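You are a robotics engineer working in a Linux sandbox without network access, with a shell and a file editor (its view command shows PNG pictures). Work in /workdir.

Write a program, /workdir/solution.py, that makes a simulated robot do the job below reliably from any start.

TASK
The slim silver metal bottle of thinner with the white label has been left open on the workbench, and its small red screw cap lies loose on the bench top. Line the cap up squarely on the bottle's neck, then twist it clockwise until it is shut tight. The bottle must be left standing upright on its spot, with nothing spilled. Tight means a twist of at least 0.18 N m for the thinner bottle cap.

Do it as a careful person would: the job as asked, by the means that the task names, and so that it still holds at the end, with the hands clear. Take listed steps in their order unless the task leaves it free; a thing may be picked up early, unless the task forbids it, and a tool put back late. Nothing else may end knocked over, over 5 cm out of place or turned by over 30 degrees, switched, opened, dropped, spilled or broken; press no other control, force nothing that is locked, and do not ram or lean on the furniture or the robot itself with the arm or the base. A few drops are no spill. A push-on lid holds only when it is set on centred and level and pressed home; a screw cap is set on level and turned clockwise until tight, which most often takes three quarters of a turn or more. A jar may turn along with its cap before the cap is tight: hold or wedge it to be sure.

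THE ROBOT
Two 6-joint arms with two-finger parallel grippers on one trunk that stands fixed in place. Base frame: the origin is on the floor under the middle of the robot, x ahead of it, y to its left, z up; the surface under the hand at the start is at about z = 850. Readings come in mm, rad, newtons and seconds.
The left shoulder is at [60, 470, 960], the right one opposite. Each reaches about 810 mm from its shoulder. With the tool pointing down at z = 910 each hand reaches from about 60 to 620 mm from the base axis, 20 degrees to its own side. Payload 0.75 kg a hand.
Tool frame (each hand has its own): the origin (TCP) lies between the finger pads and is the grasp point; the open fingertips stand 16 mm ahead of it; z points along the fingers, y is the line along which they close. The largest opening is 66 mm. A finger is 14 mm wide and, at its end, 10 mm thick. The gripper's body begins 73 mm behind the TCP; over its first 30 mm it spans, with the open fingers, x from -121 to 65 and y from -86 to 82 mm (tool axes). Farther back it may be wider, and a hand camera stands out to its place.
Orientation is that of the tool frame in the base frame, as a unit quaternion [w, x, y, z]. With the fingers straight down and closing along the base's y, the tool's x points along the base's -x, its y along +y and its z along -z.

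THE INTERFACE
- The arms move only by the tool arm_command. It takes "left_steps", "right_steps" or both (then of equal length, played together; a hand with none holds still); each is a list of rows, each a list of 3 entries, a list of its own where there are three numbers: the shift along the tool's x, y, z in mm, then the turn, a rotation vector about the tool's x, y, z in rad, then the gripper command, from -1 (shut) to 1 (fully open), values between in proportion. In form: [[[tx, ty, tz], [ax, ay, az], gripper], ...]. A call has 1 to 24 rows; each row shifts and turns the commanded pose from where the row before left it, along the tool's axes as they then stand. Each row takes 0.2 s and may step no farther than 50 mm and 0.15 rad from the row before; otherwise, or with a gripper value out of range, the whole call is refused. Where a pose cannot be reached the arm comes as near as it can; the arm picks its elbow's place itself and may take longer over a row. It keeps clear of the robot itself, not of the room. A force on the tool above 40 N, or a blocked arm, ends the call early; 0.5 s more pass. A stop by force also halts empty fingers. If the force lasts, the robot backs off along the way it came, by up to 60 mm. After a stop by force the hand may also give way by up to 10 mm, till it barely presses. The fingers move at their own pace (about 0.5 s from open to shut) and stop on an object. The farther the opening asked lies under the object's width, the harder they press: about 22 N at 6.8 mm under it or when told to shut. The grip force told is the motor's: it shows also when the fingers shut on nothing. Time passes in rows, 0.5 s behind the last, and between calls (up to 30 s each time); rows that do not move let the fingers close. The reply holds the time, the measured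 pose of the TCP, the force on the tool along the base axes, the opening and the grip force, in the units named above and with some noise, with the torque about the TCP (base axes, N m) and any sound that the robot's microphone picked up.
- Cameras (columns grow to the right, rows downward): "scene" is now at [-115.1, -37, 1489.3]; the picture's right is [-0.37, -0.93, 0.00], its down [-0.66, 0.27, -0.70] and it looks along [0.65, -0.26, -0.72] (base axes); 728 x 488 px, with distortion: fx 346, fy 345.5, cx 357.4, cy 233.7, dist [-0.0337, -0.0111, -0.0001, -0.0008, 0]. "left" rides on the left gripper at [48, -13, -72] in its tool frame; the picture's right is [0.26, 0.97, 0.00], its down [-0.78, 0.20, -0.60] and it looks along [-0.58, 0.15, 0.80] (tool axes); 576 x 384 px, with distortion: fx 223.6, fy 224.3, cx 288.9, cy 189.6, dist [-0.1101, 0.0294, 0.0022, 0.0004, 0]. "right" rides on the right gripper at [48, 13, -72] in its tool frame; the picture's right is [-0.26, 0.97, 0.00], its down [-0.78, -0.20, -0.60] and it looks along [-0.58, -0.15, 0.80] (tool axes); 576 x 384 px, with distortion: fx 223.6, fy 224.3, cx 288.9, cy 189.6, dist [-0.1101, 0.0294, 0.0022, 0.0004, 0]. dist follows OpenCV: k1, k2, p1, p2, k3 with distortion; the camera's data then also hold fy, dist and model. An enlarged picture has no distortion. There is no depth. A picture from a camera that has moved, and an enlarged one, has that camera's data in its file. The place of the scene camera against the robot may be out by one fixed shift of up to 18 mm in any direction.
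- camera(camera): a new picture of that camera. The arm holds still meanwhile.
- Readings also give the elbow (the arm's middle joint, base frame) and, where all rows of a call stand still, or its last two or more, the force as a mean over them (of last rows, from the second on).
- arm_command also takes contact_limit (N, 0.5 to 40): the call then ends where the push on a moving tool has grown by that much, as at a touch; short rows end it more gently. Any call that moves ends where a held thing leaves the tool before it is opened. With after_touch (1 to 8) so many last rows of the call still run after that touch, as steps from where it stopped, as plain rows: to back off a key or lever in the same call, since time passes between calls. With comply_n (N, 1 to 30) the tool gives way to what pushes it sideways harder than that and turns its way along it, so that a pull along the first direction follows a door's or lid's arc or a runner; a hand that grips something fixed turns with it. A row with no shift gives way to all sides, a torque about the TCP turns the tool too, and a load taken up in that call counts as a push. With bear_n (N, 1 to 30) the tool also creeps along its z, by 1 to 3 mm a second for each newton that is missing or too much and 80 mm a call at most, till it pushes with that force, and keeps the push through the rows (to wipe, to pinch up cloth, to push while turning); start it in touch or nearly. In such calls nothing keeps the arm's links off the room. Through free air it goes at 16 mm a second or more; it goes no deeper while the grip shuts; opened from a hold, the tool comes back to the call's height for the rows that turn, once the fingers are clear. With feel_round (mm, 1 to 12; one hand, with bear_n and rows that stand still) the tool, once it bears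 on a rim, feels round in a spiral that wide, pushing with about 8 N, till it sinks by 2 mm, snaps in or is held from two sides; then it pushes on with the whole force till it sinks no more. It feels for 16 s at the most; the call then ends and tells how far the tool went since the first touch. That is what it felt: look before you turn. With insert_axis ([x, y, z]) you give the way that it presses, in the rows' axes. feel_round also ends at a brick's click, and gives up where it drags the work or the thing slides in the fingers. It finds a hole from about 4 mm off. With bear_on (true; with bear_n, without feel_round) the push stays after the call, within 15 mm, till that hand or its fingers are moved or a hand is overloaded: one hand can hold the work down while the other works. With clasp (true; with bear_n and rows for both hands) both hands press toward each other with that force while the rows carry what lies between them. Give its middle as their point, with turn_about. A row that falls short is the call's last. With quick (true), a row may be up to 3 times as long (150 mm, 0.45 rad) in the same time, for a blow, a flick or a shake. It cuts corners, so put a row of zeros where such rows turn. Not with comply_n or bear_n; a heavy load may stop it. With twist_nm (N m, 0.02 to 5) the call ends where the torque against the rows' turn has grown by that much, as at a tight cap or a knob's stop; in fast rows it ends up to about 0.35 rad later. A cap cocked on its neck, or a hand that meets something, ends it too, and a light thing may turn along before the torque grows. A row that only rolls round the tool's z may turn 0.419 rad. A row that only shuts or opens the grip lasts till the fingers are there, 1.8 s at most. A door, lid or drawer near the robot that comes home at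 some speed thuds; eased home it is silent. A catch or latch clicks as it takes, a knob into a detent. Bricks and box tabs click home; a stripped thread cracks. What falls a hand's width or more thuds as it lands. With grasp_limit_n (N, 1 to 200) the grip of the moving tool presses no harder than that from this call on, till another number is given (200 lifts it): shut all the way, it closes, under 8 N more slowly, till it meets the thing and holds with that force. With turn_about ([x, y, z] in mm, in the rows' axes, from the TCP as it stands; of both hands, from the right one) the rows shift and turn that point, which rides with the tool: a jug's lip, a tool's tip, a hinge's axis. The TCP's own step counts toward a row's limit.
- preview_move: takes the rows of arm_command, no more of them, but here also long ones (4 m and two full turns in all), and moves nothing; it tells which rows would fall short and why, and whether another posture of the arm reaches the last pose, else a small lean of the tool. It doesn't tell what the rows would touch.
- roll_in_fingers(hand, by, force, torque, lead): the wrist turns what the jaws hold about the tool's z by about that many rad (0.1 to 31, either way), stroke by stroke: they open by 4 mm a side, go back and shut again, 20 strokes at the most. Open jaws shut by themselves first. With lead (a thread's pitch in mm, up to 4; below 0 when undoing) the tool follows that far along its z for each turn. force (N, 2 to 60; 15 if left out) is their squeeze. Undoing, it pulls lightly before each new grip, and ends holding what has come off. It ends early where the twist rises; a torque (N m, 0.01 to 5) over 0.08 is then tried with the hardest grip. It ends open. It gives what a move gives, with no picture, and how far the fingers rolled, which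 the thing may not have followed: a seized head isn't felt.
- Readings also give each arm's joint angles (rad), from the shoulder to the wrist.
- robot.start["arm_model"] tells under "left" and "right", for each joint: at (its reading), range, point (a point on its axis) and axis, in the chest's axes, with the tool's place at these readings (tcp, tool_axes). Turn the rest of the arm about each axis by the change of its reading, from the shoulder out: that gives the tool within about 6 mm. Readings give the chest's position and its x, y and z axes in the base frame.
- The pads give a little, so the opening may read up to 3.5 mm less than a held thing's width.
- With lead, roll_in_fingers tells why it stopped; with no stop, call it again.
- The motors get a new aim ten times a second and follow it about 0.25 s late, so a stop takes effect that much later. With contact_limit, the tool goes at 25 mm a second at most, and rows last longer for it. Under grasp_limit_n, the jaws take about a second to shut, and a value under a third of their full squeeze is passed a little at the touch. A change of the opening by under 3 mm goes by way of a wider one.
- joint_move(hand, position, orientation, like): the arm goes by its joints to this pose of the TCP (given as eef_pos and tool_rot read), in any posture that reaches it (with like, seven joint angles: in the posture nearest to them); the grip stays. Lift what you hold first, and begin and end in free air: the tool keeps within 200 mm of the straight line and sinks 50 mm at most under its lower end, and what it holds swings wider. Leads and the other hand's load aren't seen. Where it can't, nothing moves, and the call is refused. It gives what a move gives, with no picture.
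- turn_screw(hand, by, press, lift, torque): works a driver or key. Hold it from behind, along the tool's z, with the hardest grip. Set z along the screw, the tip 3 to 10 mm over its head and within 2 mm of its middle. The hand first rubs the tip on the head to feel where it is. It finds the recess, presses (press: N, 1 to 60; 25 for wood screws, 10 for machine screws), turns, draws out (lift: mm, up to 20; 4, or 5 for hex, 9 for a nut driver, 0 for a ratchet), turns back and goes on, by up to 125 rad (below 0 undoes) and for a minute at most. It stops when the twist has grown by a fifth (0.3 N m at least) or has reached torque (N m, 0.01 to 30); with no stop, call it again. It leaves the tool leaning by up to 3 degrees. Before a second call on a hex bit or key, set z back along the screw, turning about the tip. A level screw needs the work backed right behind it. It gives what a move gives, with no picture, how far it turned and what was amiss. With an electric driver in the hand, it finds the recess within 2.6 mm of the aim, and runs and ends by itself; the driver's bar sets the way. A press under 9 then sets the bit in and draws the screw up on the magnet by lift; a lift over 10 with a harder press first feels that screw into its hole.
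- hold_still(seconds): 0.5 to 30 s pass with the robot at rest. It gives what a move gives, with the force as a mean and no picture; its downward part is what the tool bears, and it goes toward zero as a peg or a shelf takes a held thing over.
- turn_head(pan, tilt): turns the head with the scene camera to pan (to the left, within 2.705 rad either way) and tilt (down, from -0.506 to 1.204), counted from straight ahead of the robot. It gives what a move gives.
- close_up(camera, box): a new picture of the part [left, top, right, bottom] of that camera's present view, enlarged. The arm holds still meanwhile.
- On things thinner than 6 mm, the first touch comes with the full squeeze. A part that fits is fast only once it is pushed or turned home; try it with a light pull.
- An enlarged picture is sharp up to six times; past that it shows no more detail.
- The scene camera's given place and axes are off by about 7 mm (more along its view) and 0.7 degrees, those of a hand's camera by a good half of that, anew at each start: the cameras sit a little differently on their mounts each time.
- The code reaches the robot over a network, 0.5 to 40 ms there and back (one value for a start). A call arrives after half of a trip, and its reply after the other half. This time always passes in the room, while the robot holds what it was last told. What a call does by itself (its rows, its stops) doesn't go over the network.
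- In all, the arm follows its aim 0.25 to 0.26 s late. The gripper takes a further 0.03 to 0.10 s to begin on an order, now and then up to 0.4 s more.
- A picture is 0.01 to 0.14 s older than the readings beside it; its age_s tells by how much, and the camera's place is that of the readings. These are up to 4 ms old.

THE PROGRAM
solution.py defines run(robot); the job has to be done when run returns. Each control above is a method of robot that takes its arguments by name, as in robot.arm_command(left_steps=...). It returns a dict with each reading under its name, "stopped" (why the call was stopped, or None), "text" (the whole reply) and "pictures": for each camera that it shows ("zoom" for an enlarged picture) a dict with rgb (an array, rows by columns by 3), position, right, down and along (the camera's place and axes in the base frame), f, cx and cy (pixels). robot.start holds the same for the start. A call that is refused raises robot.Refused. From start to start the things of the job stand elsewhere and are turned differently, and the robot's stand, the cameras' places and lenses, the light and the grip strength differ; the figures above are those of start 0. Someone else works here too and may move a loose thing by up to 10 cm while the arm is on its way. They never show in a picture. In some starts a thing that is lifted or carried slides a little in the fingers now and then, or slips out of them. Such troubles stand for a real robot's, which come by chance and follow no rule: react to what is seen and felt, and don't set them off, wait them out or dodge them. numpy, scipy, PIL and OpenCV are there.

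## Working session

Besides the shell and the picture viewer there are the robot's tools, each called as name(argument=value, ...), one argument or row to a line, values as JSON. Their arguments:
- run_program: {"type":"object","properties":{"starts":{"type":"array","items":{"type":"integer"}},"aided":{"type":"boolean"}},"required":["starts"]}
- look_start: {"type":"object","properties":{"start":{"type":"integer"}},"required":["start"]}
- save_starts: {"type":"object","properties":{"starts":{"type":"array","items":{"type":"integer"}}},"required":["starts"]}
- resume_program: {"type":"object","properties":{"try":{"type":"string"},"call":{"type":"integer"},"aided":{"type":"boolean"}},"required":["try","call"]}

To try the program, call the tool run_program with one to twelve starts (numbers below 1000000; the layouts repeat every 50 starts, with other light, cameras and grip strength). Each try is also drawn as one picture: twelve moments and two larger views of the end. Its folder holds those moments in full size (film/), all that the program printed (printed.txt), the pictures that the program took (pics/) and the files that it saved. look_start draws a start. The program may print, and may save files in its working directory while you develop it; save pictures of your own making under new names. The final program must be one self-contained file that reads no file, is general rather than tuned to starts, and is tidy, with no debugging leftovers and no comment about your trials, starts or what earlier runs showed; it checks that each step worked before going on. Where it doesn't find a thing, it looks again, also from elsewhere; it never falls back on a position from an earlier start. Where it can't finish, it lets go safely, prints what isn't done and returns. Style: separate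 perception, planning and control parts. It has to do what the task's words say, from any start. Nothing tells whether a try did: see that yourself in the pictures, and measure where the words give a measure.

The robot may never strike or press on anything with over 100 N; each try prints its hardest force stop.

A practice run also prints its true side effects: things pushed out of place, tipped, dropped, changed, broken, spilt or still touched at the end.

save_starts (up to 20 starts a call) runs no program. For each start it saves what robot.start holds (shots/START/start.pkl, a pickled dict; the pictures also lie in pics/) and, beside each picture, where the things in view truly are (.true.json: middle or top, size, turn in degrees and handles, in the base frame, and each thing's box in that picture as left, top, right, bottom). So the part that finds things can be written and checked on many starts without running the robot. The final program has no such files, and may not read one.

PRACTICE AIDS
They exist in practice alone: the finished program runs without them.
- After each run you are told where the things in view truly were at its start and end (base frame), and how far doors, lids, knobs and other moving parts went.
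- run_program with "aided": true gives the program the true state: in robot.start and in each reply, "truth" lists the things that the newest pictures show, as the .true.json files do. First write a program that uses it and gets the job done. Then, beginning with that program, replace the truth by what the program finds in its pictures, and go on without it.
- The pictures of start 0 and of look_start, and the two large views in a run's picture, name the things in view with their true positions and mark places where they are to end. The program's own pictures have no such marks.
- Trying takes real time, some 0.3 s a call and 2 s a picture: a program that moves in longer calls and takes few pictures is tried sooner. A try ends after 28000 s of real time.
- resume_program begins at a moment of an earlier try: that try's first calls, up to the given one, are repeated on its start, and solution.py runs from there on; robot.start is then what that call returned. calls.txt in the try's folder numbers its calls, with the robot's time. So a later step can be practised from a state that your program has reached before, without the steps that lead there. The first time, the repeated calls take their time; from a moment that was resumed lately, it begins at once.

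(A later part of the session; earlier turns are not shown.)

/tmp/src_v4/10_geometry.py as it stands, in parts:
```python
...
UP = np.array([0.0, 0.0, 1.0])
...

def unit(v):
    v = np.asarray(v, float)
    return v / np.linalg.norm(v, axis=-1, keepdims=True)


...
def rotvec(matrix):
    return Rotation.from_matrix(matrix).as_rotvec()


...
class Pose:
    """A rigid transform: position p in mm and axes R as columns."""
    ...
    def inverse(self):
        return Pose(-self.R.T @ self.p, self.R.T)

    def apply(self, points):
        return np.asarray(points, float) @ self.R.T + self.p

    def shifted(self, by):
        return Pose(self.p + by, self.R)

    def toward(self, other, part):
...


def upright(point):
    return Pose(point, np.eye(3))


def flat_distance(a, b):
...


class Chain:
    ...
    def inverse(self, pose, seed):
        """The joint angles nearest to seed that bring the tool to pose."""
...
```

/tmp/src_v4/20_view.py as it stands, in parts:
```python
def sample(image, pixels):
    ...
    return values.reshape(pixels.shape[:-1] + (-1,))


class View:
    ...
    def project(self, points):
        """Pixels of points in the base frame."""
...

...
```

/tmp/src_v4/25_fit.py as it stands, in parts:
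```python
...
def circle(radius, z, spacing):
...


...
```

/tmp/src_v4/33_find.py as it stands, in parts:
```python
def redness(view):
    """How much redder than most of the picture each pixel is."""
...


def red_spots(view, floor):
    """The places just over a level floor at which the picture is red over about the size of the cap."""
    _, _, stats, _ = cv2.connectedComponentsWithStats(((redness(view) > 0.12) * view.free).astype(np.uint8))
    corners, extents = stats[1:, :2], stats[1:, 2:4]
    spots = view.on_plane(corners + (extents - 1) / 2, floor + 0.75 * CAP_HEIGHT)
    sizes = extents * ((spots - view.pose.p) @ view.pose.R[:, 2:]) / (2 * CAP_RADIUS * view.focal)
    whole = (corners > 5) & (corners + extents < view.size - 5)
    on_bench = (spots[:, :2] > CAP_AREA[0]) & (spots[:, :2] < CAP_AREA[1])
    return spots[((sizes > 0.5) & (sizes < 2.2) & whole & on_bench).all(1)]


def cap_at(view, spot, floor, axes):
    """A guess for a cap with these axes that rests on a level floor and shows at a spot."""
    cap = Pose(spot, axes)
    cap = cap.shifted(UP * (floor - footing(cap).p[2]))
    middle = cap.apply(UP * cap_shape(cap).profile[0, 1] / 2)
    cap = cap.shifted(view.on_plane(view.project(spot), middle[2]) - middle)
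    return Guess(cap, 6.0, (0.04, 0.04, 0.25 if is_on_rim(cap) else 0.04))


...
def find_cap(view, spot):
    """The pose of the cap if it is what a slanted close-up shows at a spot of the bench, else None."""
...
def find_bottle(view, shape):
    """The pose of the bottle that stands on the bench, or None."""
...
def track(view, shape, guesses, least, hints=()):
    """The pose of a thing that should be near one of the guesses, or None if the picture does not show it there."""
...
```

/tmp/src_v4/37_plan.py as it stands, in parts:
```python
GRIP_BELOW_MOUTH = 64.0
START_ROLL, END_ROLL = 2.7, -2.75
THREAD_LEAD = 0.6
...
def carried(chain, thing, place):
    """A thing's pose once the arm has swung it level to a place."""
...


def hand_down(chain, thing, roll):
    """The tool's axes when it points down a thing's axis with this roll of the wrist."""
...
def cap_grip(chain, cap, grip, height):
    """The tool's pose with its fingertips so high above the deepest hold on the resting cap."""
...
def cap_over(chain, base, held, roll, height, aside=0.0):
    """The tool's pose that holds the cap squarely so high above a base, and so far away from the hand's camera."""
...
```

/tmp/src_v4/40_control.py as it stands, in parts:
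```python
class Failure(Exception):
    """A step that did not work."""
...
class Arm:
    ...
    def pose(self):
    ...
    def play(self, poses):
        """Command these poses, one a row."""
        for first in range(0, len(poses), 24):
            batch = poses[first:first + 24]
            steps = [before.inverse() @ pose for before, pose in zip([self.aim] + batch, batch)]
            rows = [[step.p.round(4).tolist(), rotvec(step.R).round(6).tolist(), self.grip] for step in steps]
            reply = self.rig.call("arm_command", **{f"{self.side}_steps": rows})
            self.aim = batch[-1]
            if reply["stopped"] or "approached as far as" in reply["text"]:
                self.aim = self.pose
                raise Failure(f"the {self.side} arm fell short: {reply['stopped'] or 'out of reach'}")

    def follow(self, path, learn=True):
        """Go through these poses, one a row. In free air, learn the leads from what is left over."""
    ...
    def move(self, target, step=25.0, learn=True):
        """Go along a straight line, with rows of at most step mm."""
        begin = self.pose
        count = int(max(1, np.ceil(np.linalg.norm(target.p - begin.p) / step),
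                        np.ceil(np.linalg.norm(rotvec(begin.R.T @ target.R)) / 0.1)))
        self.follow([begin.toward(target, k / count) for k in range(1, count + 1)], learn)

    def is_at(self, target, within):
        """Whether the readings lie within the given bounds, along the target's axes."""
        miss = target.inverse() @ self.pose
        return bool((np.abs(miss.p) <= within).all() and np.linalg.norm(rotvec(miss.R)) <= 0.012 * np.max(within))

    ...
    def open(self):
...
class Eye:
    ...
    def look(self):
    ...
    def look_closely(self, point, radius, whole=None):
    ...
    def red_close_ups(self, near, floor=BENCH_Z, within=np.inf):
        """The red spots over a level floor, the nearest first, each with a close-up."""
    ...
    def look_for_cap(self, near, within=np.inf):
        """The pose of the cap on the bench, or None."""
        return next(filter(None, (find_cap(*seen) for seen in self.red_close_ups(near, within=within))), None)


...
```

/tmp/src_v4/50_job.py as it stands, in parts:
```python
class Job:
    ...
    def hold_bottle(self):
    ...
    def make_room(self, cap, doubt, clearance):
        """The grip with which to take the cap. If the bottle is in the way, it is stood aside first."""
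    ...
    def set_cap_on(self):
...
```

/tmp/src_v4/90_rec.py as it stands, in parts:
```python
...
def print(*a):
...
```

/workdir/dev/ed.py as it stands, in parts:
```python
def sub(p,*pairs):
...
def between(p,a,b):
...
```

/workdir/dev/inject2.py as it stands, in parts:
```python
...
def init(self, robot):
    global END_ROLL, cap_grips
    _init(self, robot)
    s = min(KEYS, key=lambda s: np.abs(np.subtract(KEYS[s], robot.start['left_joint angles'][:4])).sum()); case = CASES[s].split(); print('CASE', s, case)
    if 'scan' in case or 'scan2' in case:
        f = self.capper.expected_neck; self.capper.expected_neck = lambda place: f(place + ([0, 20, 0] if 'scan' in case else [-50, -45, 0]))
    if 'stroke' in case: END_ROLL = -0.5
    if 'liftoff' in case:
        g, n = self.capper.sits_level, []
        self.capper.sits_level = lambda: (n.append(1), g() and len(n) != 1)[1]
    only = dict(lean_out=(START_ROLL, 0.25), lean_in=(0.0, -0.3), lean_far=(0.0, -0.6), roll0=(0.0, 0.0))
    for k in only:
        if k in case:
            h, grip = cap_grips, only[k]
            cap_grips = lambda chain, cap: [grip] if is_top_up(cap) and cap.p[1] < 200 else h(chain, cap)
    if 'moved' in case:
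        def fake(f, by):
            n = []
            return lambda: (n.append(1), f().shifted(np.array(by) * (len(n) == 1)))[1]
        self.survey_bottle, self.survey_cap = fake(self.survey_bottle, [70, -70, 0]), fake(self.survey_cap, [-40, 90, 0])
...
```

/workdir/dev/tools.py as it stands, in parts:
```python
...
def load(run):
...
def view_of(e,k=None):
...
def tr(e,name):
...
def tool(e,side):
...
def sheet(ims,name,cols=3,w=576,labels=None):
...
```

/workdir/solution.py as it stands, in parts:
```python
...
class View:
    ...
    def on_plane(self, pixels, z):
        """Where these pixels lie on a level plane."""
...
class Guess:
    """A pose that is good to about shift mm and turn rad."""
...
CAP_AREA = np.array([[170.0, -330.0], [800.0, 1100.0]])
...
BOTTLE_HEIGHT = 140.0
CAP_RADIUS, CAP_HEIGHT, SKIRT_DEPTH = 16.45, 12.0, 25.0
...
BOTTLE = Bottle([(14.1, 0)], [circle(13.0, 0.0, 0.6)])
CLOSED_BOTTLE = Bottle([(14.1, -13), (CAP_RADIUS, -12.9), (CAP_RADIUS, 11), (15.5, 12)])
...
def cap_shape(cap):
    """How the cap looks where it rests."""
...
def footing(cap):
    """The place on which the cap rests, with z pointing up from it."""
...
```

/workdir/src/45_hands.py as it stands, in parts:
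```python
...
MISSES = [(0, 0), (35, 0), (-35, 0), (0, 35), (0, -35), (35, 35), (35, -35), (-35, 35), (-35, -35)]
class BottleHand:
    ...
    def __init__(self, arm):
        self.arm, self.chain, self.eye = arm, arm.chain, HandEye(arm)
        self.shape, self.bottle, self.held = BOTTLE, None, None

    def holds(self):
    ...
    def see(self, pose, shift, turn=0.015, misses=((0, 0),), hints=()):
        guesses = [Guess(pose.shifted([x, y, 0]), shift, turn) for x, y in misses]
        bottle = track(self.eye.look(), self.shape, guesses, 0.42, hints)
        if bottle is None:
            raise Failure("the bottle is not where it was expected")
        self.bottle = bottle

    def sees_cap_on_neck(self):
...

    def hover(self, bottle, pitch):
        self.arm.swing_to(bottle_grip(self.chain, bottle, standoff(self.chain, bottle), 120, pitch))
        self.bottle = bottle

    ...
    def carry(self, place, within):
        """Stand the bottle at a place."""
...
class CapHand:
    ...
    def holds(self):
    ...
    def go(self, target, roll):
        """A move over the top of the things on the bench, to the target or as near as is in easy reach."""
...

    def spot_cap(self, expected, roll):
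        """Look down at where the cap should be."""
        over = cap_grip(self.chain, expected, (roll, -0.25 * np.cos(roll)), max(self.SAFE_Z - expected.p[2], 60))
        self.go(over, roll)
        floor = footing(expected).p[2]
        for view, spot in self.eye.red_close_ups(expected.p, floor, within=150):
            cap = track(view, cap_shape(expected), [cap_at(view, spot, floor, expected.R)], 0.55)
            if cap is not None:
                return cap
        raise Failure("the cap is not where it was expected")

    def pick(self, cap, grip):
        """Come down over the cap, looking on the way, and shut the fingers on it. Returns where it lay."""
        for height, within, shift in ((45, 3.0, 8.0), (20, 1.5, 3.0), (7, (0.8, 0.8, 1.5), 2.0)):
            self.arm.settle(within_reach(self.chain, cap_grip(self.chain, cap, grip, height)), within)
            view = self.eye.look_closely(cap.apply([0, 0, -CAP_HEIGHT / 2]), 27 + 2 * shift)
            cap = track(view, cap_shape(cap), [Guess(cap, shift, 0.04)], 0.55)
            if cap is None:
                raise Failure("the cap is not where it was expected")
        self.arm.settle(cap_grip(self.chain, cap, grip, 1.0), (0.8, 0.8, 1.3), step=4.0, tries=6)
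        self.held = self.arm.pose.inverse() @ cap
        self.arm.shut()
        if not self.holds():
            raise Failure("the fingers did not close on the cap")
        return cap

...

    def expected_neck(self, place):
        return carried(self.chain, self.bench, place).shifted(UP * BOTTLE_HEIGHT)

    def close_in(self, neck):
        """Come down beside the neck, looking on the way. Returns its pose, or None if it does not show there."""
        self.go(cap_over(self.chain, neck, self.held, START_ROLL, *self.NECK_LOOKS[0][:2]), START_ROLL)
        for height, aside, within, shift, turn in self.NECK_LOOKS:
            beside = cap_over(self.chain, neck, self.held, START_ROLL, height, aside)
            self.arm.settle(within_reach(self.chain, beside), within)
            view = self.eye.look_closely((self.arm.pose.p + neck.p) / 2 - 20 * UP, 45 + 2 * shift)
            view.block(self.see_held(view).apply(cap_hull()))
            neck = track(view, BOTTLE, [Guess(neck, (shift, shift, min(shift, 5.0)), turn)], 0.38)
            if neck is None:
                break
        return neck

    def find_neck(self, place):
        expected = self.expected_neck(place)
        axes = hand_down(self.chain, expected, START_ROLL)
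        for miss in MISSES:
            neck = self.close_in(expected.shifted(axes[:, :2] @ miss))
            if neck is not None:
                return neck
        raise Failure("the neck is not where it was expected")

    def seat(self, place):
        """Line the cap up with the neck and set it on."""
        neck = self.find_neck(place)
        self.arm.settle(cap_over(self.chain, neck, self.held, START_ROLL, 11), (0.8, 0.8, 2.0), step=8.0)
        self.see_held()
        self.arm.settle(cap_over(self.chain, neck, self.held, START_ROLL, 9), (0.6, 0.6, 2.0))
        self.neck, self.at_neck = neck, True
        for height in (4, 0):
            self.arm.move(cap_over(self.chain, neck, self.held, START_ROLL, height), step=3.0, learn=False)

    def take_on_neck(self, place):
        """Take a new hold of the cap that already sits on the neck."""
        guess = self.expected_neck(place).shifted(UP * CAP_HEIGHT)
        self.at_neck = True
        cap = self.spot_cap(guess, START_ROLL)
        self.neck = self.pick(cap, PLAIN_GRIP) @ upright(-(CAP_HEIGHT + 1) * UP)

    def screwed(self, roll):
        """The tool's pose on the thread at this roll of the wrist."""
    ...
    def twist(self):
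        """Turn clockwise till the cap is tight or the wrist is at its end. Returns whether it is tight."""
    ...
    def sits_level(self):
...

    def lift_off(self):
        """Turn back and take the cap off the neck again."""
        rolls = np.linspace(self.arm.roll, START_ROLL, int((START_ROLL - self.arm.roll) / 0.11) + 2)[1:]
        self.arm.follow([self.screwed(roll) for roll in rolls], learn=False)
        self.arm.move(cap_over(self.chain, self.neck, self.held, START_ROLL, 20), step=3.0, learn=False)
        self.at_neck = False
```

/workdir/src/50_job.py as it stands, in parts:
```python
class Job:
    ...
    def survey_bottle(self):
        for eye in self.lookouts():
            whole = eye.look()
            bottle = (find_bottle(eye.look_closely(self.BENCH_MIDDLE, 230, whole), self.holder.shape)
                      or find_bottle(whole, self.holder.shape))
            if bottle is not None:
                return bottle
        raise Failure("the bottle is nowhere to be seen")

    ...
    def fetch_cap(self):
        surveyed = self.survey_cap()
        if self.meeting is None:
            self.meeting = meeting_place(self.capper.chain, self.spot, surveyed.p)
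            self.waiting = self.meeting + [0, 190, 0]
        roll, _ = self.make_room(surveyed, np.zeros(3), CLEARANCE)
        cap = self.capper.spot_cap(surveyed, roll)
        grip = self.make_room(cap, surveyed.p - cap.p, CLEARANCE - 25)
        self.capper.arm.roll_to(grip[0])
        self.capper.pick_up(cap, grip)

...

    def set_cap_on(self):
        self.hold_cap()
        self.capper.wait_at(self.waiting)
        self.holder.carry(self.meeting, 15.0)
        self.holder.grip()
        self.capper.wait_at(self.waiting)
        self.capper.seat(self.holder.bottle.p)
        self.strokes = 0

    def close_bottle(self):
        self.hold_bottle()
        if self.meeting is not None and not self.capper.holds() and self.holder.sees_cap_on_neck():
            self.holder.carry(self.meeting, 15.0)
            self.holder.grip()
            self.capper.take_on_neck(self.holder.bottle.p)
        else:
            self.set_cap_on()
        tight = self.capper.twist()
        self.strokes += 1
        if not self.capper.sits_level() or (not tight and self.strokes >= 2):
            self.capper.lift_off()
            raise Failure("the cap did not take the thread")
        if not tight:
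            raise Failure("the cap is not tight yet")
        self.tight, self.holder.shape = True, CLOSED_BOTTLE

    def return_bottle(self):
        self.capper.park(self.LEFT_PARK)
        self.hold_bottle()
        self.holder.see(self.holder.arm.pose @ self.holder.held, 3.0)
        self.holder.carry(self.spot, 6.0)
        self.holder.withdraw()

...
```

```bash
cd /workdir && grep -n -A62 "close_bottle/twist" runs/028_start31/trace.txt | cut -c1-220 | head -64; echo; grep -n -A24 "close_bottle/twist" runs/028_start35/trace.txt | cut -c1-600 | head -30; grep -n -B3 "Trying again: the bottle is not" runs/028_start31/trace.txt | cut -c1-200
```

```text
100:[138 t=171] close_bottle/twist
101-     twist 0.19:0.08/0.03 0.39:0.09/-0.01 0.59:0.08/-0.04 0.80:0.10/0.11 0.99:0.07/0.12 1.19:0.10/0.02 1.39:0.09/0.09 1.59:0.10/0.01 1.80:0.09/0.03 1.99:0.08/0.02 2.20:0.07/-0.04 2.40:0.05/0.02 2.60:0.09/-0.03 2.80:0
102-     [155] CAP sup 0.81 merit 231 p [ 382.2   75.9 1004.9] tilt [-1.4  2.4] d [-0.3 -0.6 -0.4]
103-     held [-0.8 -0.3  6.7] [-0.6  0.4]
104-Trying again: the cap is not tight yet.
105-[156 t=186] recover
106-[156 t=186] recover/park
107-[163 t=196] close_bottle
108-[163 t=196] close_bottle/hold_bottle
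109-[164 t=196] close_bottle/carry
110-[164 t=196] close_bottle/take_on_neck
111-[164 t=196] close_bottle/take_on_neck/spot_cap
112-     [168] CAP sup 0.09 merit -94 p [ 316.3  141.8 1000.9] tilt [-2.2  1.6] d [10.  -6.5 -2.2]
113-Trying again: the cap is not where it was expected.
114-[169 t=204] recover
115-[169 t=204] recover/park
116-[173 t=214] close_bottle
117-[173 t=214] close_bottle/hold_bottle
118-[174 t=214] close_bottle/carry
119-[174 t=214] close_bottle/take_on_neck
120-[174 t=214] close_bottle/take_on_neck/spot_cap
121-     [178] CAP sup 0.08 merit -75 p [ 305.9  150.  1004.6] tilt [-1.4  2.5] d [-1.9  1.3  1.6]
122-Trying again: the cap is not where it was expected.
123-[179 t=222] let_go
124-[179 t=222] let_go/park
125-[182 t=232] let_go/carry
126-     [182] truth thinner bottle [382.0, 88.0, 933.0] tilt 0 yaw -19.0
127-     [182] truth thinner bottle cap [383.0, 88.0, 1010.0] tilt 0 yaw 94.0
128-     [183] BOTTLE sup 0.56 merit 275 p [360.  107.2 997. ] tilt [-4.5  4.1] d [-0.1 -0.3  0.1]
129-     [184] truth thinner bottle [390.0, 24.0, 939.0] tilt 0 yaw -23.0
130-     [184] truth thinner bottle cap [390.0, 24.0, 1016.0] tilt 0 yaw 90.0
131-     [185] BOTTLE sup 0.60 merit 316 p [ 369.1   45.3 1003.4] tilt [-4.2  4.4] d [0.6 0.  0.7]
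132-     [186] truth thinner bottle [400.0, -41.0, 940.0] tilt 1 yaw -27.0
133-     [186] truth thinner bottle cap [399.0, -41.0, 1018.0] tilt 1 yaw 86.0
134-     [187] BOTTLE sup 0.62 merit 330 p [ 380.1  -18.  1005.3] tilt [-4.2  4.5] d [ 0.3 -0.2  0.2]
135-     [188] truth thinner bottle [408.0, -105.0, 940.0] tilt 1 yaw -32.0
136-     [188] truth thinner bottle cap [407.0, -105.0, 1017.0] tilt 1 yaw 81.0
137-     [189] BOTTLE sup 0.51 merit 254 p [ 389.6  -80.7 1004.5] tilt [-3.9  4.9] d [ 0.1 -0.6  0.1]
138-[190 t=243] let_go/carry/set_down
139-     [190] truth thinner bottle [407.0, -107.0, 920.0] tilt 1 yaw -33.0
140-     [190] truth thinner bottle cap [407.0, -106.0, 998.0] tilt 1 yaw 80.0
141-     lower 3 calls, rests [0.6 0.4 7.1]
142-     [194] BOTTLE sup 0.57 merit 301 p [391.4 -82.6 984.9] tilt [-3.1  4.2] d [ 2.7 -1.9  0.5]
143-[195 t=248] let_go/withdraw
144-[198 t=255] close_bottle
145-[198 t=255] close_bottle/hold_bottle
146-     [200] find BOTTLE [390.4 -81.4 990. ] sup 0.44
147-[201 t=256] close_bottle/hold_bottle/look_down_at
148-     [202] BOTTLE sup 0.60 merit 222 p [406.5 -96.3 986. ] tilt [-2.9  5.4] d [ 16.1 -14.9  -4. ]
149-     [205] find BOTTLE [390.4 -81.4 990. ] sup 0.44
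150-[206 t=276] close_bottle/hold_bottle/take
151-     [208] BOTTLE sup 0.42 merit 98 p [390.3 -81.4 981.7] tilt [-2.6  4.8] d [-16.2  14.9  -4.2]
152-Trying again: the bottle is not where it was expected.
153-[209 t=284] recover
154-[209 t=284] recover/park
155-[211 t=295] recover/withdraw
156-[213 t=298] close_bottle
157-[213 t=298] close_bottle/hold_bottle
158-     [215] find BOTTLE [390.4 -81.4 990. ] sup 0.44
159-[216 t=299] close_bottle/hold_bottle/look_down_at
160-     [217] BOTTLE sup 0.59 merit 217 p [407.3 -96.7 986.3] tilt [-2.9  5.4] d [ 16.9 -15.3  -3.7]
161-     [220] find BOTTLE [390.4 -81.3 990. ] sup 0.44
162-[221 t=319] close_bottle/hold_bottle/take

127:[177 t=224] close_bottle/twist
128-     [182] truth thinner bottle cap [360.0, 122.0, 998.0] tilt 0 yaw -159.0
129-     [195] truth thinner bottle [359.0, 122.0, 920.0] tilt 0 yaw -63.0
130-     twist 0.16:0.09/0.21 0.36:0.09/0.15 0.56:0.10/0.07 0.76:0.06/0.14 0.96:0.10/0.08 1.16:0.12/0.02 1.36:0.14/0.01 1.56:0.08/-0.02 1.77:0.09/-0.02 1.96:0.10/0.05 2.17:0.06/0.04 2.37:0.08/0.06 2.56:0.04/0.04 2.77:0.06/0.06 2.97:0.06/0.05 3.16:0.01/0.03 3.36:0.03/0.03 3.57:0.02/0.01 3.77:0.05/-0.01 3.97:0.01/0.04 4.17:0.06/0.02 4.36:0.20/0.09 4.40:0.19/0.11 4.44:0.21/0.27 4.47:0.29/0.18 4.51:0.28/0.27 4.55:0.36/0.20 4.59:0.35/0.34
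131-     [206] CAP sup 0.85 merit 245 p [ 361.4  117.5 1005.8] tilt [-3.3 -1.3] d [-0.6 -0.5  0.5]
132-     held [1.1 0.4 3.7] [-0.6 -0.1]
133-[207 t=251] close_bottle/lift_off
134-Trying again: arm_command was refused: row 1 steps farther than a row can; nothing moved.
135-[207 t=251] recover
136-[207 t=251] recover/park
137-[213 t=262] close_bottle
138-[213 t=262] close_bottle/hold_bottle
139-[214 t=262] close_bottle/carry
140-[214 t=262] close_bottle/take_on_neck
141-[214 t=262] close_bottle/take_on_neck/spot_cap
142-     [218] CAP sup 0.16 merit -50 p [334.1 195.6 999.1] tilt [-3.1 -2.6] d [-3.7 -2.2 -5.6]
143-     [219] CAP sup 0.18 merit -41 p [ 336.8  215.7 1002.4] tilt [-1.2 -1.7] d [-1.1  3.6 -2.3]
144-Trying again: the cap is not where it was expected.
145-[220 t=270] recover
146-[220 t=270] recover/park
147-[224 t=281] close_bottle
148-[224 t=281] close_bottle/hold_bottle
149-[225 t=281] close_bottle/carry
150-[225 t=281] close_bottle/take_on_neck
151-[225 t=281] close_bottle/take_on_neck/spot_cap
149-     [205] find BOTTLE [390.4 -81.4 990. ] sup 0.44
150-[206 t=276] close_bottle/hold_bottle/take
151-     [208] BOTTLE sup 0.42 merit 98 p [390.3 -81.4 981.7] tilt [-2.6  4.8] d [-16.2  14.9  -4.2]
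152:Trying again: the bottle is not where it was expected.
--
262-     [337] find BOTTLE [389.8 -78.7 990. ] sup 0.44
263-[338 t=490] close_bottle/hold_bottle/take
264-     [340] BOTTLE sup 0.41 merit 120 p [389.8 -77.1 982. ] tilt [-2.5  5. ] d [-16.1  16.7  -3.8]
265:Trying again: the bottle is not where it was expected.
--
274-     [352] find BOTTLE [389.8 -78.6 990. ] sup 0.43
275-[353 t=534] close_bottle/hold_bottle/take
276-     [355] BOTTLE sup 0.41 merit 114 p [390.7 -76.6 982.3] tilt [-2.2  5.4] d [-15.7  17.8  -3.7]
277:Trying again: the bottle is not where it was expected.
```

```bash
cd /workdir && cat > /tmp/v.py <<'E'
exec(open('/workdir/dev/tools.py').read())
ims=[];lab=[]
for run,cs in (('028_start31',(163,167)),('028_start35',(213,217))):
  L=load(run)
  for c in cs:
    v=view_of(L[c]); ims.append(v.rgb); lab.append(f'{run} {c}'); print(L[c]['tag'],tool(L[c],'left').p,tr(L[c],'thinner bottle cap'))
  ims.append((np.clip(redness(v)*3,0,1)[...,None]*np.ones(3)*255).astype(np.uint8)); lab.append('red')
sheet(ims,'a',3,576,lab)
E
python3 /tmp/v.py
```

```text
close_bottle [ 260.8  330.8 1120.1] {'name': 'thinner bottle cap', 'centre': [384.0, 87.0, 998.0], 'size': [33.0, 33.0, 12.0], 'yaw': 94.0, 'tilt': 0, 'foot_top_z': [992.0, 1003.0]}
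close_bottle/take_on_neck/spot_cap [ 354.6  133.4 1067.6] {'name': 'thinner bottle cap', 'centre': [384.0, 87.0, 997.0], 'size': [33.0, 33.0, 12.0], 'yaw': 94.0, 'tilt': 0, 'foot_top_z': [991.0, 1003.0]}
close_bottle [ 259.2  331.9 1124.5] {'name': 'thinner bottle cap', 'centre': [359.0, 122.0, 997.0], 'size': [33.0, 33.0, 12.0], 'yaw': 6.0, 'tilt': 0, 'foot_top_z': [991.0, 1003.0]}
close_bottle/take_on_neck/spot_cap [ 371.9  120.4 1070. ] {'name': 'thinner bottle cap', 'centre': [359.0, 122.0, 997.0], 'size': [33.0, 33.0, 12.0], 'yaw': 6.0, 'tilt': 0, 'foot_top_z': [992.0, 1003.0]}
```

View /workdir/view/a.jpg

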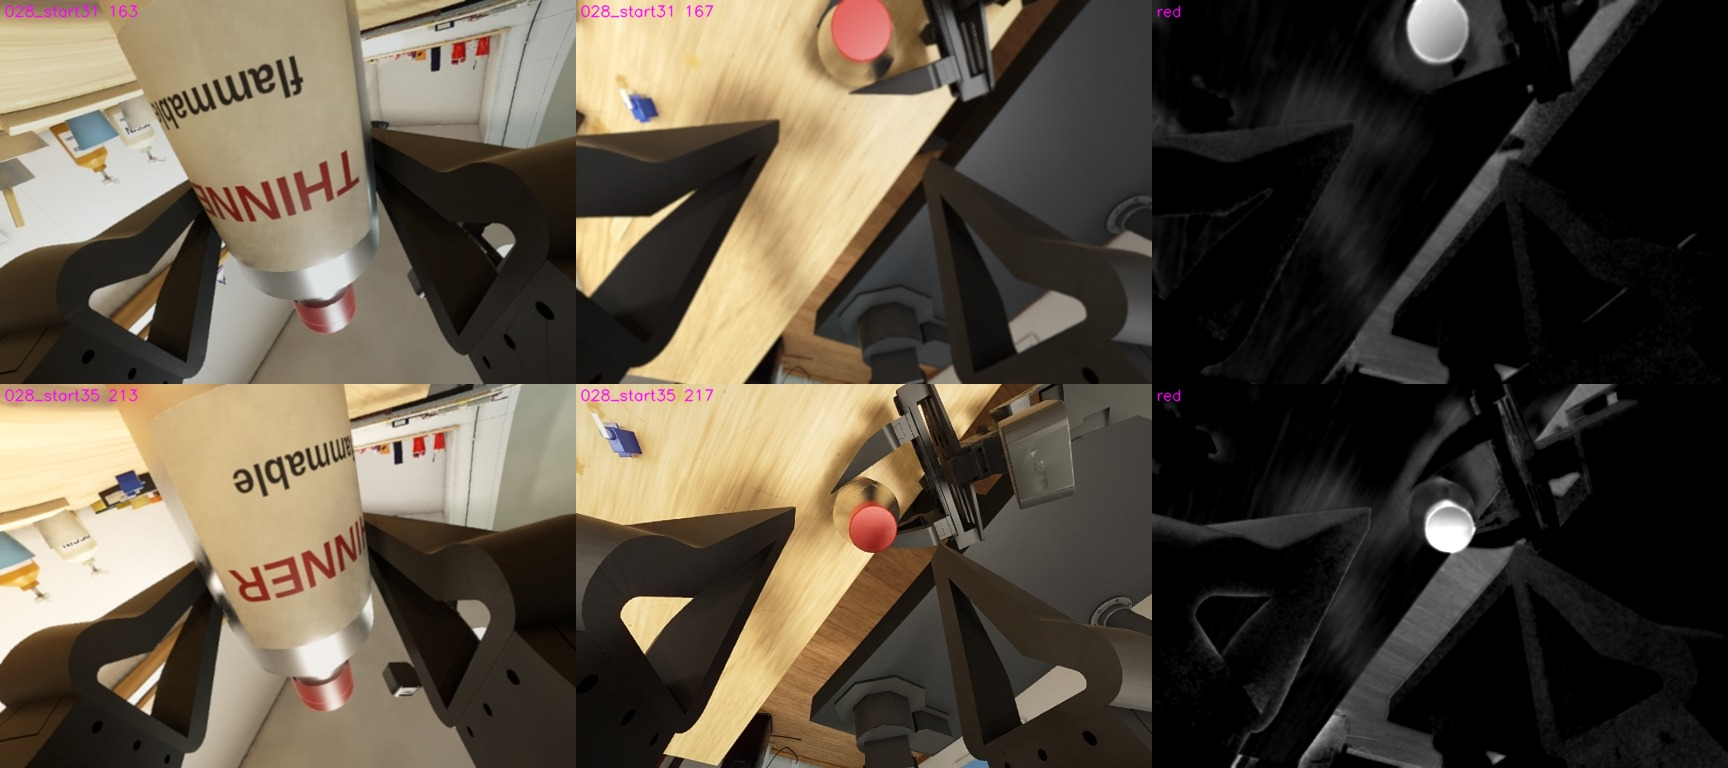

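```bash
cd /workdir && cat > /tmp/v.py <<'E'
exec(open('/workdir/dev/tools.py').read())
L=load('028_start48')
for i in list(range(110,118))+list(range(129,139)):
    e=L[i]; c=tr(e,'thinner bottle cap'); b=tr(e,'thinner bottle'); print(i,e['tag'],e['state']['left_joint angles'][-1],tool(e,'left').p,tool(e,'right').p,e['state']['left_ft_force'],c['centre'],c['yaw'],b['centre'],b['yaw'])
# redness of the cap in all pictures where a cap fit exists
import os
out=[]
for r in sorted(glob.glob('runs/02[67]*')):
    if not os.path.exists(r+'/log.pkl'): continue
    L=load(r[5:]); o=[]
    for e in L:
        if e.get('fits') and e['fits'][0]['shape']=='LYING_CAP' and ('spot_cap' in e['tag'] or 'survey' in e['tag']):
            v=view_of(e,0); P=Pose(*e['fits'][0]['pose']); o.append(np.percentile(sample(redness(v),v.project(P.apply(np.vstack([circle(r,0,2.)[0] for r in (4,8,12)])))),[10,90]))
    print(r,*o)
E
python3 /tmp/v.py
```

```text
110 close_bottle/seat/see_held 2.721 [ 350.9   78.8 1018.1] [345.7  89.9 922.3] [-0.7, 1.2, -8.2] [349.0, 80.0, 1005.0] -86.0 [347.0, 80.0, 920.0] 163.0
111 close_bottle/seat/see_held 2.721 [ 350.9   78.8 1018.1] [345.7  89.9 922.3] [-0.7, 1.2, -8.2] [349.0, 80.0, 1005.0] -86.0 [347.0, 80.0, 920.0] 163.0
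112 close_bottle/seat/settle 2.717 [ 349.7   79.5 1015.5] [345.7  89.9 922.3] [15.7, -21.8, 6.0] [348.0, 80.0, 1002.0] -86.0 [347.0, 80.0, 920.0] 163.0
113 close_bottle/seat 2.714 [ 349.9   78.9 1013.9] [346.2  89.6 922.3] [13.6, -20.4, 6.2] [348.0, 80.0, 1000.0] -86.0 [347.0, 79.0, 920.0] 163.0
114 close_bottle/seat 2.716 [ 349.7   79.  1012.9] [347.2  89.3 922. ] [12.8, -18.1, 8.4] [348.0, 80.0, 999.0] -86.0 [348.0, 79.0, 920.0] 163.0
115 close_bottle/twist 2.529 [ 349.9   78.9 1012.8] [347.2  89.3 922. ] [-6.4, 10.0, -5.1] [348.0, 80.0, 999.0] -97.0 [348.0, 79.0, 920.0] 163.0
116 close_bottle/twist 2.323 [ 350.2   78.9 1012.8] [347.2  89.4 922.1] [-7.9, 9.8, -7.4] [348.0, 80.0, 999.0] -109.0 [348.0, 79.0, 920.0] 163.0
117 close_bottle/twist 2.122 [ 350.3   78.9 1012.8] [346.9  89.5 922.3] [-12.4, 15.3, -13.2] [348.0, 80.0, 999.0] -120.0 [347.0, 79.0, 921.0] 163.0
129 close_bottle/twist -0.272 [ 350.    74.  1011.9] [346.9  89.5 923. ] [5.7, -8.6, 8.3] [348.0, 78.0, 998.0] 102.0 [348.0, 79.0, 921.0] 163.0
130 close_bottle/twist -0.468 [ 349.7   73.9 1011.2] [347.1  89.3 922.4] [4.8, -7.4, 4.3] [348.0, 78.0, 998.0] 91.0 [348.0, 79.0, 921.0] 163.0
131 close_bottle/sits_level/see_held -0.468 [ 349.7   73.9 1011.2] [347.1  89.3 922.4] [4.8, -7.4, 4.3] [348.0, 78.0, 998.0] 91.0 [348.0, 79.0, 921.0] 163.0
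132 close_bottle/sits_level/see_held -0.468 [ 349.7   73.9 1011.2] [347.1  89.3 922.4] [4.8, -7.4, 4.3] [348.0, 78.0, 998.0] 91.0 [348.0, 79.0, 921.0] 163.0
133 close_bottle/lift_off 2.166 [ 350.4   78.  1012.6] [346.5  89.3 922.1] [13.4, -20.6, 7.1] [348.0, 79.0, 999.0] -118.0 [347.0, 79.0, 920.0] 163.0
134 close_bottle/lift_off 2.716 [ 349.3   78.6 1012.8] [346.3  89.4 922. ] [15.8, -19.4, 8.3] [347.0, 79.0, 999.0] -86.0 [347.0, 79.0, 920.0] 164.0
135 close_bottle/lift_off 2.716 [ 348.9   78.4 1020.7] [345.6  90.6 930.1] [-14.9, 21.3, -18.4] [347.0, 79.0, 1007.0] -86.0 [346.0, 80.0, 928.0] 164.0
136 close_bottle/wait_at/bring/go 2.717 [ 349.2   78.5 1030.2] [345.5  91.8 939.7] [-15.5, 22.5, -21.4] [347.0, 80.0, 1017.0] -86.0 [346.0, 82.0, 938.0] 164.0
137 close_bottle/wait_at/bring/go 2.705 [ 351.6   81.5 1050.1] [346.6  93.5 959.2] [-9.8, 15.6, -27.5] [349.0, 82.0, 1037.0] -86.0 [347.0, 83.0, 958.0] 164.0
138 close_bottle/wait_at/bring/go 2.712 [ 351.3   81.7 1050.9] [346.1  94.  960.4] [0.6, 0.0, -1.7] [349.0, 83.0, 1038.0] -86.0 [347.0, 83.0, 959.0] 164.0
runs/026_start34 [0.38 0.39] [0.17 0.26]
runs/026_start37 [0.37 0.38] [0.19 0.27]
runs/026_start40 [0.35 0.36] [0.24 0.3 ]
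runs/026_start41 [0.39 0.39] [0.2  0.25] [0.45 0.45] [0.23 0.28]
runs/026_start42 [0.37 0.38] [0.18 0.23]
runs/026_start44 [0.35 0.36] [0.19 0.28]
runs/026_start45 [0.34 0.35] [0.19 0.27]
runs/027_start31 [0.38 0.38] [0.16 0.2 ]
runs/027_start35 [0.03 0.11] [0.34 0.35] [0.15 0.21]
runs/027_start39 [0.39 0.4 ] [0.21 0.3 ]
runs/027_start40 [0.35 0.36] [0.26 0.31]
runs/027_start43 [0.36 0.37] [0.19 0.24]
runs/027_start46 [0.4  0.41] [0.19 0.24]
runs/027_start48 [-0.05  0.04] [0.4  0.41] [0.18 0.23]
runs/027_start49 [0.02 0.09] [0.36 0.37] [0.15 0.24]
```

```bash
cd /workdir && cat > /tmp/e5.py <<'E'
exec(open('/workdir/dev/ed.py').read())
p='src/10_geometry.py'
sub(p,('''def unit(v):''','''def first(results):
    """The first result that is not None, or None."""
    return next((result for result in results if result is not None), None)


def unit(v):'''),
('''

def upright(point):''','''
    def way_to(self, other, shift, turn):
        """Poses along the straight way to the other, at most shift mm and turn rad apart."""
        step = self.inverse() @ other
        count = int(max(np.linalg.norm(step.p) / shift, np.linalg.norm(rotvec(step.R)) / turn)) + 1
        return [self.toward(other, k / count) for k in range(1, count + 1)]


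def upright(point):'''))
p='src/33_find.py'
sub(p,(between(p,'def red_spots(','def cap_at('),
'''def red_spots(view, floor):
    """The places just over a level floor at which the picture is red over about the size of the cap."""
    red, found = redness(view) * view.free, []
    for level in (0.11, 0.17, 0.25):
        _, _, stats, _ = cv2.connectedComponentsWithStats((red > level).astype(np.uint8))
        corners, extents = stats[1:, :2], stats[1:, 2:4]
        spots = view.on_plane(corners + (extents - 1) / 2, floor + 0.75 * CAP_HEIGHT)
        sizes = extents * ((spots - view.pose.p) @ view.pose.R[:, 2:]) / (2 * CAP_RADIUS * view.focal)
        whole = (corners > 5) & (corners + extents < view.size - 5)
        on_bench = (spots[:, :2] > CAP_AREA[0]) & (spots[:, :2] < CAP_AREA[1])
        found += [spot for spot in spots[((sizes > 0.5) & (sizes < 2.2) & whole & on_bench).all(1)]
                  if all(flat_distance(spot, other) > CAP_RADIUS for other in found)]
    return found


'''))
p='src/37_plan.py'
sub(p,("START_ROLL, END_ROLL = 2.7, -2.75","FREE_ROLL, START_ROLL, END_ROLL = 3.0, 2.7, -2.75"))
p='src/40_control.py'
sub(p,('''        """Command these poses, one a row."""
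        for first in range(0, len(poses), 24):
            batch = poses[first:first + 24]
''','''        """Command these poses, one a row."""
        poses = self.aim.way_to(poses[0], 45.0, 0.14) + poses[1:]
        for begin in range(0, len(poses), 24):
            batch = poses[begin:begin + 24]
'''),
(between(p,"        begin = self.pose\n        count =","\n    def is_at"),"        self.follow(self.pose.way_to(target, step, 0.1), learn)\n"),
("next(filter(None, (find_cap(*seen) for seen in self.red_close_ups(near, within=within))), None)","first(find_cap(*seen) for seen in self.red_close_ups(near, within=within))"))
p='src/45_hands.py'
sub(p,("self.shape, self.bottle, self.held = BOTTLE, None, None","self.shapes, self.bottle, self.held = [BOTTLE], None, None"),
('''        guesses = [Guess(pose.shifted([x, y, 0]), shift, turn) for x, y in misses]
        bottle = track(self.eye.look(), self.shape, guesses, 0.42, hints)
''','''        view, guesses = self.eye.look(), [Guess(pose.shifted([x, y, 0]), shift, turn) for x, y in misses]
        bottle = first(track(view, shape, guesses, 0.42, hints) for shape in self.shapes)
'''),
('''    def hover(self''','''    def sees_bottle_lifted(self):
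        standing = self.bottle
        self.see(standing.shifted(5 * UP), (3.0, 3.0, 6.0))
        lifted, self.bottle = self.bottle, standing
        return lifted.p[2] > standing.p[2] + 4

    def hover(self'''),
(between(p,'    def spot_cap(','    def pick('),
'''    def spot_cap(self, expected, roll):
        """Look down at where the cap should be. Returns its pose, or None."""
        height = max(self.SAFE_Z - expected.p[2], 80)
        self.go(cap_grip(self.chain, expected, (roll, -0.25 * np.cos(roll)), height), roll)
        floor = footing(expected).p[2]
        return first(track(view, cap_shape(expected), [cap_at(view, spot, floor, expected.R)], 0.55)
                     for view, spot in self.eye.red_close_ups(expected.p, floor, within=150))

'''),
(between(p,'    def expected_neck(','    def close_in('),
'''    def likely_necks(self, place):
        """Where the neck of the bottle that the other arm holds at a place may be for this one."""
        neck = carried(self.chain, self.bench, place).shifted(UP * BOTTLE_HEIGHT)
        return [neck.shifted(hand_down(self.chain, neck, START_ROLL)[:, :2] @ miss) for miss in MISSES]

'''),
(between(p,'    def find_neck(','    def seat('),''),
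('''        neck = self.find_neck(place)
''','''        neck = first(self.close_in(neck) for neck in self.likely_necks(place))
        if neck is None:
            raise Failure("the neck is not where it was expected")
'''),
(between(p,'        guess = self.expected_neck(place).shifted','        self.neck = self.pick('),
'''        cap = first(self.spot_cap(neck.shifted(UP * CAP_HEIGHT), START_ROLL) for neck in self.likely_necks(place))
        if cap is None:
            raise Failure("the cap does not show on the neck")
        self.at_neck = True
'''),
(between(p,'    def lift_off(',None),
'''    def lift_off(self):
        """Turn back past the start of the thread and draw the cap up."""
        rolls = np.linspace(self.arm.roll, FREE_ROLL, int((FREE_ROLL - self.arm.roll) / 0.11) + 2)[1:]
        self.arm.follow([self.screwed(roll) for roll in rolls], learn=False)
        self.arm.move(cap_over(self.chain, self.neck, self.held, FREE_ROLL, 20), step=3.0, learn=False)

    def set_back(self):
        self.arm.move(cap_over(self.chain, self.neck, self.held, FREE_ROLL, 0), step=3.0, learn=False)
'''))
p='src/50_job.py'
sub(p,(between(p,'            bottle = (find_bottle','            if bottle is not None'),
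'''            views = eye.look_closely(self.BENCH_MIDDLE, 230, whole), whole
            bottle = first(find_bottle(view, shape) for view in views for shape in self.holder.shapes)
'''),
('''        grip = self.make_room(cap, surveyed.p''','''        if cap is None:
            raise Failure("the cap is not where it was expected")
        grip = self.make_room(cap, surveyed.p'''),
('''    def set_cap_on(self):
''','''    def set_cap_on(self):
        self.holder.shapes = [BOTTLE]
'''),
('''        self.capper.seat(self.holder.bottle.p)
''','''        self.holder.shapes = [BOTTLE, CLOSED_BOTTLE]
        self.capper.seat(self.holder.bottle.p)
'''),
(between(p,'    def close_bottle','    def return_bottle'),
'''    def take_cap_off(self):
        """Take the cap off the neck again, or leave it there if the bottle comes up with it."""
        self.capper.lift_off()
        if self.holder.sees_bottle_lifted():
            self.capper.set_back()
        else:
            self.capper.at_neck = False

    def close_bottle(self):
        self.hold_bottle()
        if self.meeting is not None and not self.capper.holds() and self.holder.sees_cap_on_neck():
            self.holder.shapes = [CLOSED_BOTTLE, BOTTLE]
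            self.holder.carry(self.meeting, 15.0)
            self.holder.grip()
            self.capper.take_on_neck(self.holder.bottle.p)
        else:
            self.set_cap_on()
        tight = self.capper.twist()
        self.strokes += 1
        if not self.capper.sits_level() or (not tight and self.strokes >= 2):
            self.take_cap_off()
            raise Failure("the cap did not take the thread")
        if not tight:
            raise Failure("the cap is not tight yet")
        self.tight, self.holder.shapes = True, [CLOSED_BOTTLE]

'''))
p='dev/inject2.py'
sub(p,("f = self.capper.expected_neck; self.capper.expected_neck =","f = self.capper.likely_necks; self.capper.likely_necks ="),
(between(p,"CASES = ","\n_init"),"CASES = {31: 'scan stroke', 35: 'liftoff', 39: 'stroke', 40: 'stroke', 43: 'liftoff', 46: 'scan2 lean_far', 48: 'stroke liftoff', 49: 'liftoff'}"))
E
python3 /tmp/e5.py && ./build.sh src/50_job.py dev/inject2.py && python3 -m pyflakes solution.py 2>&1 | head
```

```text
python3.13: No module named pyflakes
```

run_program(
  starts=[31,35,40,48],
  aided=true,
)

```text
start 31: the program ran to its end; ended at 276 s after 217 calls; force stops 0; side effects: none; picture: runs/029_start31/film.png
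truly, at the start (base frame, mm): thinner bottle middle [407.0, -106.0, 920.0], turned -32.0 degrees; thinner bottle cap middle [350.0, 120.0, 856.0], turned -90.0 degrees; foam tailplane middle [587.0, -760.0, 854.0], turned -99.0 degrees; blue servo middle [575.0, 265.0, 863.0], turned -55.0 degrees
truly, at the end (base frame, mm): thinner bottle middle [407.0, -105.0, 920.0], turned -33.0 degrees; thinner bottle cap middle [407.0, -105.0, 996.0], turned -9.0 degrees; plywood wing rib middle [566.0, -299.0, 851.0], turned -82.0 degrees; bench scale tare button middle [648.0, -329.0, 869.0], slid to -0.0 (shut 0.0, open 2.0); blue servo's arm middle [581.0, 256.0, 878.0], turned to -0.0 degrees (shut -90.0, open 90.0); blue servo middle [575.0, 265.0, 863.0], turned -55.0 degrees; plywood wing rib middle [575.0, 438.0, 851.0], turned -102.0 degrees; spruce block middle [705.0, -70.0, 859.0], turned -90.0 degrees
truly, parts that move: blue servo's arm turns from -90 (shut) to 90 (open) degrees: -0 at the start, -0 to -0 on the way, -0 at the end; bench scale tare button slides from 0 (shut) to 2 (open) mm: -0 at the start, -0 to -0 on the way, -0 at the end; top drawer slides from 0 (shut) to 380 (open) mm: 0 at the start, 0 to 0 on the way, 0 at the end
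CASE 31 ['scan', 'stroke']
Setting the bottle down: it has slid in the fingers.
Trying again: the cap is not tight yet.
Done: the cap is tight and the bottle stands on its spot.
calls 218 MB 187 sim 276 real 869 cpu 110

start 35: the program ran to its end; ended at 439 s after 331 calls; force stops 0; side effects: none; picture: runs/029_start35/film.png
truly, at the start (base frame, mm): thinner bottle middle [456.0, -52.0, 920.0], turned -78.0 degrees; thinner bottle cap middle [400.0, 70.0, 856.0], turned -90.0 degrees; foam tailplane middle [637.0, -810.0, 854.0], turned -99.0 degrees; blue servo middle [625.0, 215.0, 863.0], turned -55.0 degrees
truly, at the end (base frame, mm): thinner bottle middle [457.0, -51.0, 920.0], turned -81.0 degrees; thinner bottle cap middle [457.0, -51.0, 996.0], turned 1.0 degrees; plywood wing rib middle [616.0, -349.0, 851.0], turned -82.0 degrees; spruce block middle [755.0, -120.0, 859.0], turned -90.0 degrees; blue servo's arm middle [631.0, 206.0, 878.0], turned to -0.0 degrees (shut -90.0, open 90.0)
truly, parts that move: bench scale tare button slides from 0 (shut) to 2 (open) mm: -0 at the start, -0 to -0 on the way, -0 at the end; blue servo's arm turns from -90 (shut) to 90 (open) degrees: -0 at the start, -0 to -0 on the way, -0 at the end; top drawer slides from 0 (shut) to 380 (open) mm: 0 at the start, 0 to 0 on the way, 0 at the end
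CASE 35 ['liftoff']
Setting the bottle down: it has slid in the fingers.
Setting the bottle down: it has slid in the fingers.
Trying again: the cap did not take the thread.
Trying again: the place is out of the left arm's reach.
Trying again: the place is out of the left arm's reach.
While letting go: the place is out of the left arm's reach.
Done: the cap is tight and the bottle stands on its spot.
calls 332 MB 196 sim 439 real 1034 cpu 167

start 40: the program ran to its end; ended at 233 s after 190 calls; force stops 0; side effects: none; picture: runs/029_start40/film.png
truly, at the start (base frame, mm): thinner bottle middle [292.0, -92.0, 920.0], turned 146.0 degrees; thinner bottle cap middle [350.0, 70.0, 856.0], turned -90.0 degrees; plywood wing rib middle [565.0, -349.0, 851.0], turned -82.0 degrees; blue servo middle [575.0, 215.0, 863.0], turned -55.0 degrees
truly, at the end (base frame, mm): thinner bottle middle [293.0, -93.0, 920.0], turned 146.0 degrees; thinner bottle cap middle [293.0, -93.0, 996.0], turned -8.0 degrees; plywood wing rib middle [565.0, -349.0, 851.0], turned -82.0 degrees; plywood wing rib middle [575.0, 388.0, 851.0], turned -102.0 degrees; blue servo's arm middle [581.0, 206.0, 878.0], turned to -0.0 degrees (shut -90.0, open 90.0); blue servo middle [575.0, 215.0, 863.0], turned -55.0 degrees
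truly, parts that move: blue servo's arm turns from -90 (shut) to 90 (open) degrees: -0 at the start, -0 to -0 on the way, -0 at the end; bench scale tare button slides from 0 (shut) to 2 (open) mm: -0 at the start, -0 to -0 on the way, -0 at the end
CASE 40 ['stroke']
Trying again: the cap is not tight yet.
Done: the cap is tight and the bottle stands on its spot.
calls 191 MB 183 sim 233 real 563 cpu 82

start 48: the program ran to its end; ended at 699 s after 496 calls; force stops 0; side effects: none; picture: runs/029_start48/film.png
truly, at the start (base frame, mm): thinner bottle middle [388.0, -66.0, 920.0], turned 151.0 degrees; thinner bottle cap middle [300.0, 70.0, 856.0], turned -90.0 degrees; blue servo middle [525.0, 215.0, 863.0], turned -55.0 degrees; plywood wing rib middle [515.0, -349.0, 851.0], turned -82.0 degrees; plywood panel middle [655.0, 80.0, 856.0], turned -90.0 degrees
truly, at the end (base frame, mm): thinner bottle middle [390.0, -65.0, 920.0], turned 153.0 degrees; thinner bottle cap middle [390.0, -65.0, 999.0], turned -29.0 degrees; plywood wing rib middle [515.0, -349.0, 851.0], turned -82.0 degrees; spruce block middle [655.0, -120.0, 859.0], turned -90.0 degrees; plywood wing rib middle [525.0, 388.0, 851.0], turned -102.0 degrees; blue servo's arm middle [531.0, 206.0, 878.0], turned to -0.0 degrees (shut -90.0, open 90.0); blue servo middle [525.0, 215.0, 863.0], turned -55.0 degrees; bench scale tare button middle [598.0, -379.0, 869.0], slid to -0.0 (shut 0.0, open 2.0); plywood panel middle [655.0, 80.0, 856.0], turned -90.0 degrees
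truly, parts that move: bench scale tare button slides from 0 (shut) to 2 (open) mm: -0 at the start, -0 to -0 on the way, -0 at the end; blue servo's arm turns from -90 (shut) to 90 (open) degrees: -0 at the start, -0 to -0 on the way, -0 at the end; top drawer slides from 0 (shut) to 380 (open) mm: 0 at the start, 0 to 0 on the way, 0 at the end
CASE 48 ['stroke', 'liftoff']
Trying again: the cap did not take the thread.
Trying again: the place is out of the left arm's reach.
Trying again: the place is out of the left arm's reach.
While letting go: the place is out of the left arm's reach.
Trying again: the cap did not take the thread.
Trying again: the place is out of the left arm's reach.
Trying again: the place is out of the left arm's reach.
While letting go: the place is out of the left arm's reach.
Trying again: the cap did not take the thread.
Trying again: the place is out of the left arm's reach.
Trying again: the place is out of the left arm's reach.
While letting go: the place is out of the left arm's reach.
Trying again: the cap did not take the thread.
Trying again: the place is out of the left arm's reach.
While letting go: the place is out of the left arm's reach.
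Not done: the cap is not tight (the place is out of the left arm's reach).
calls 497 MB 208 sim 699 real 1612 cpu 265
```

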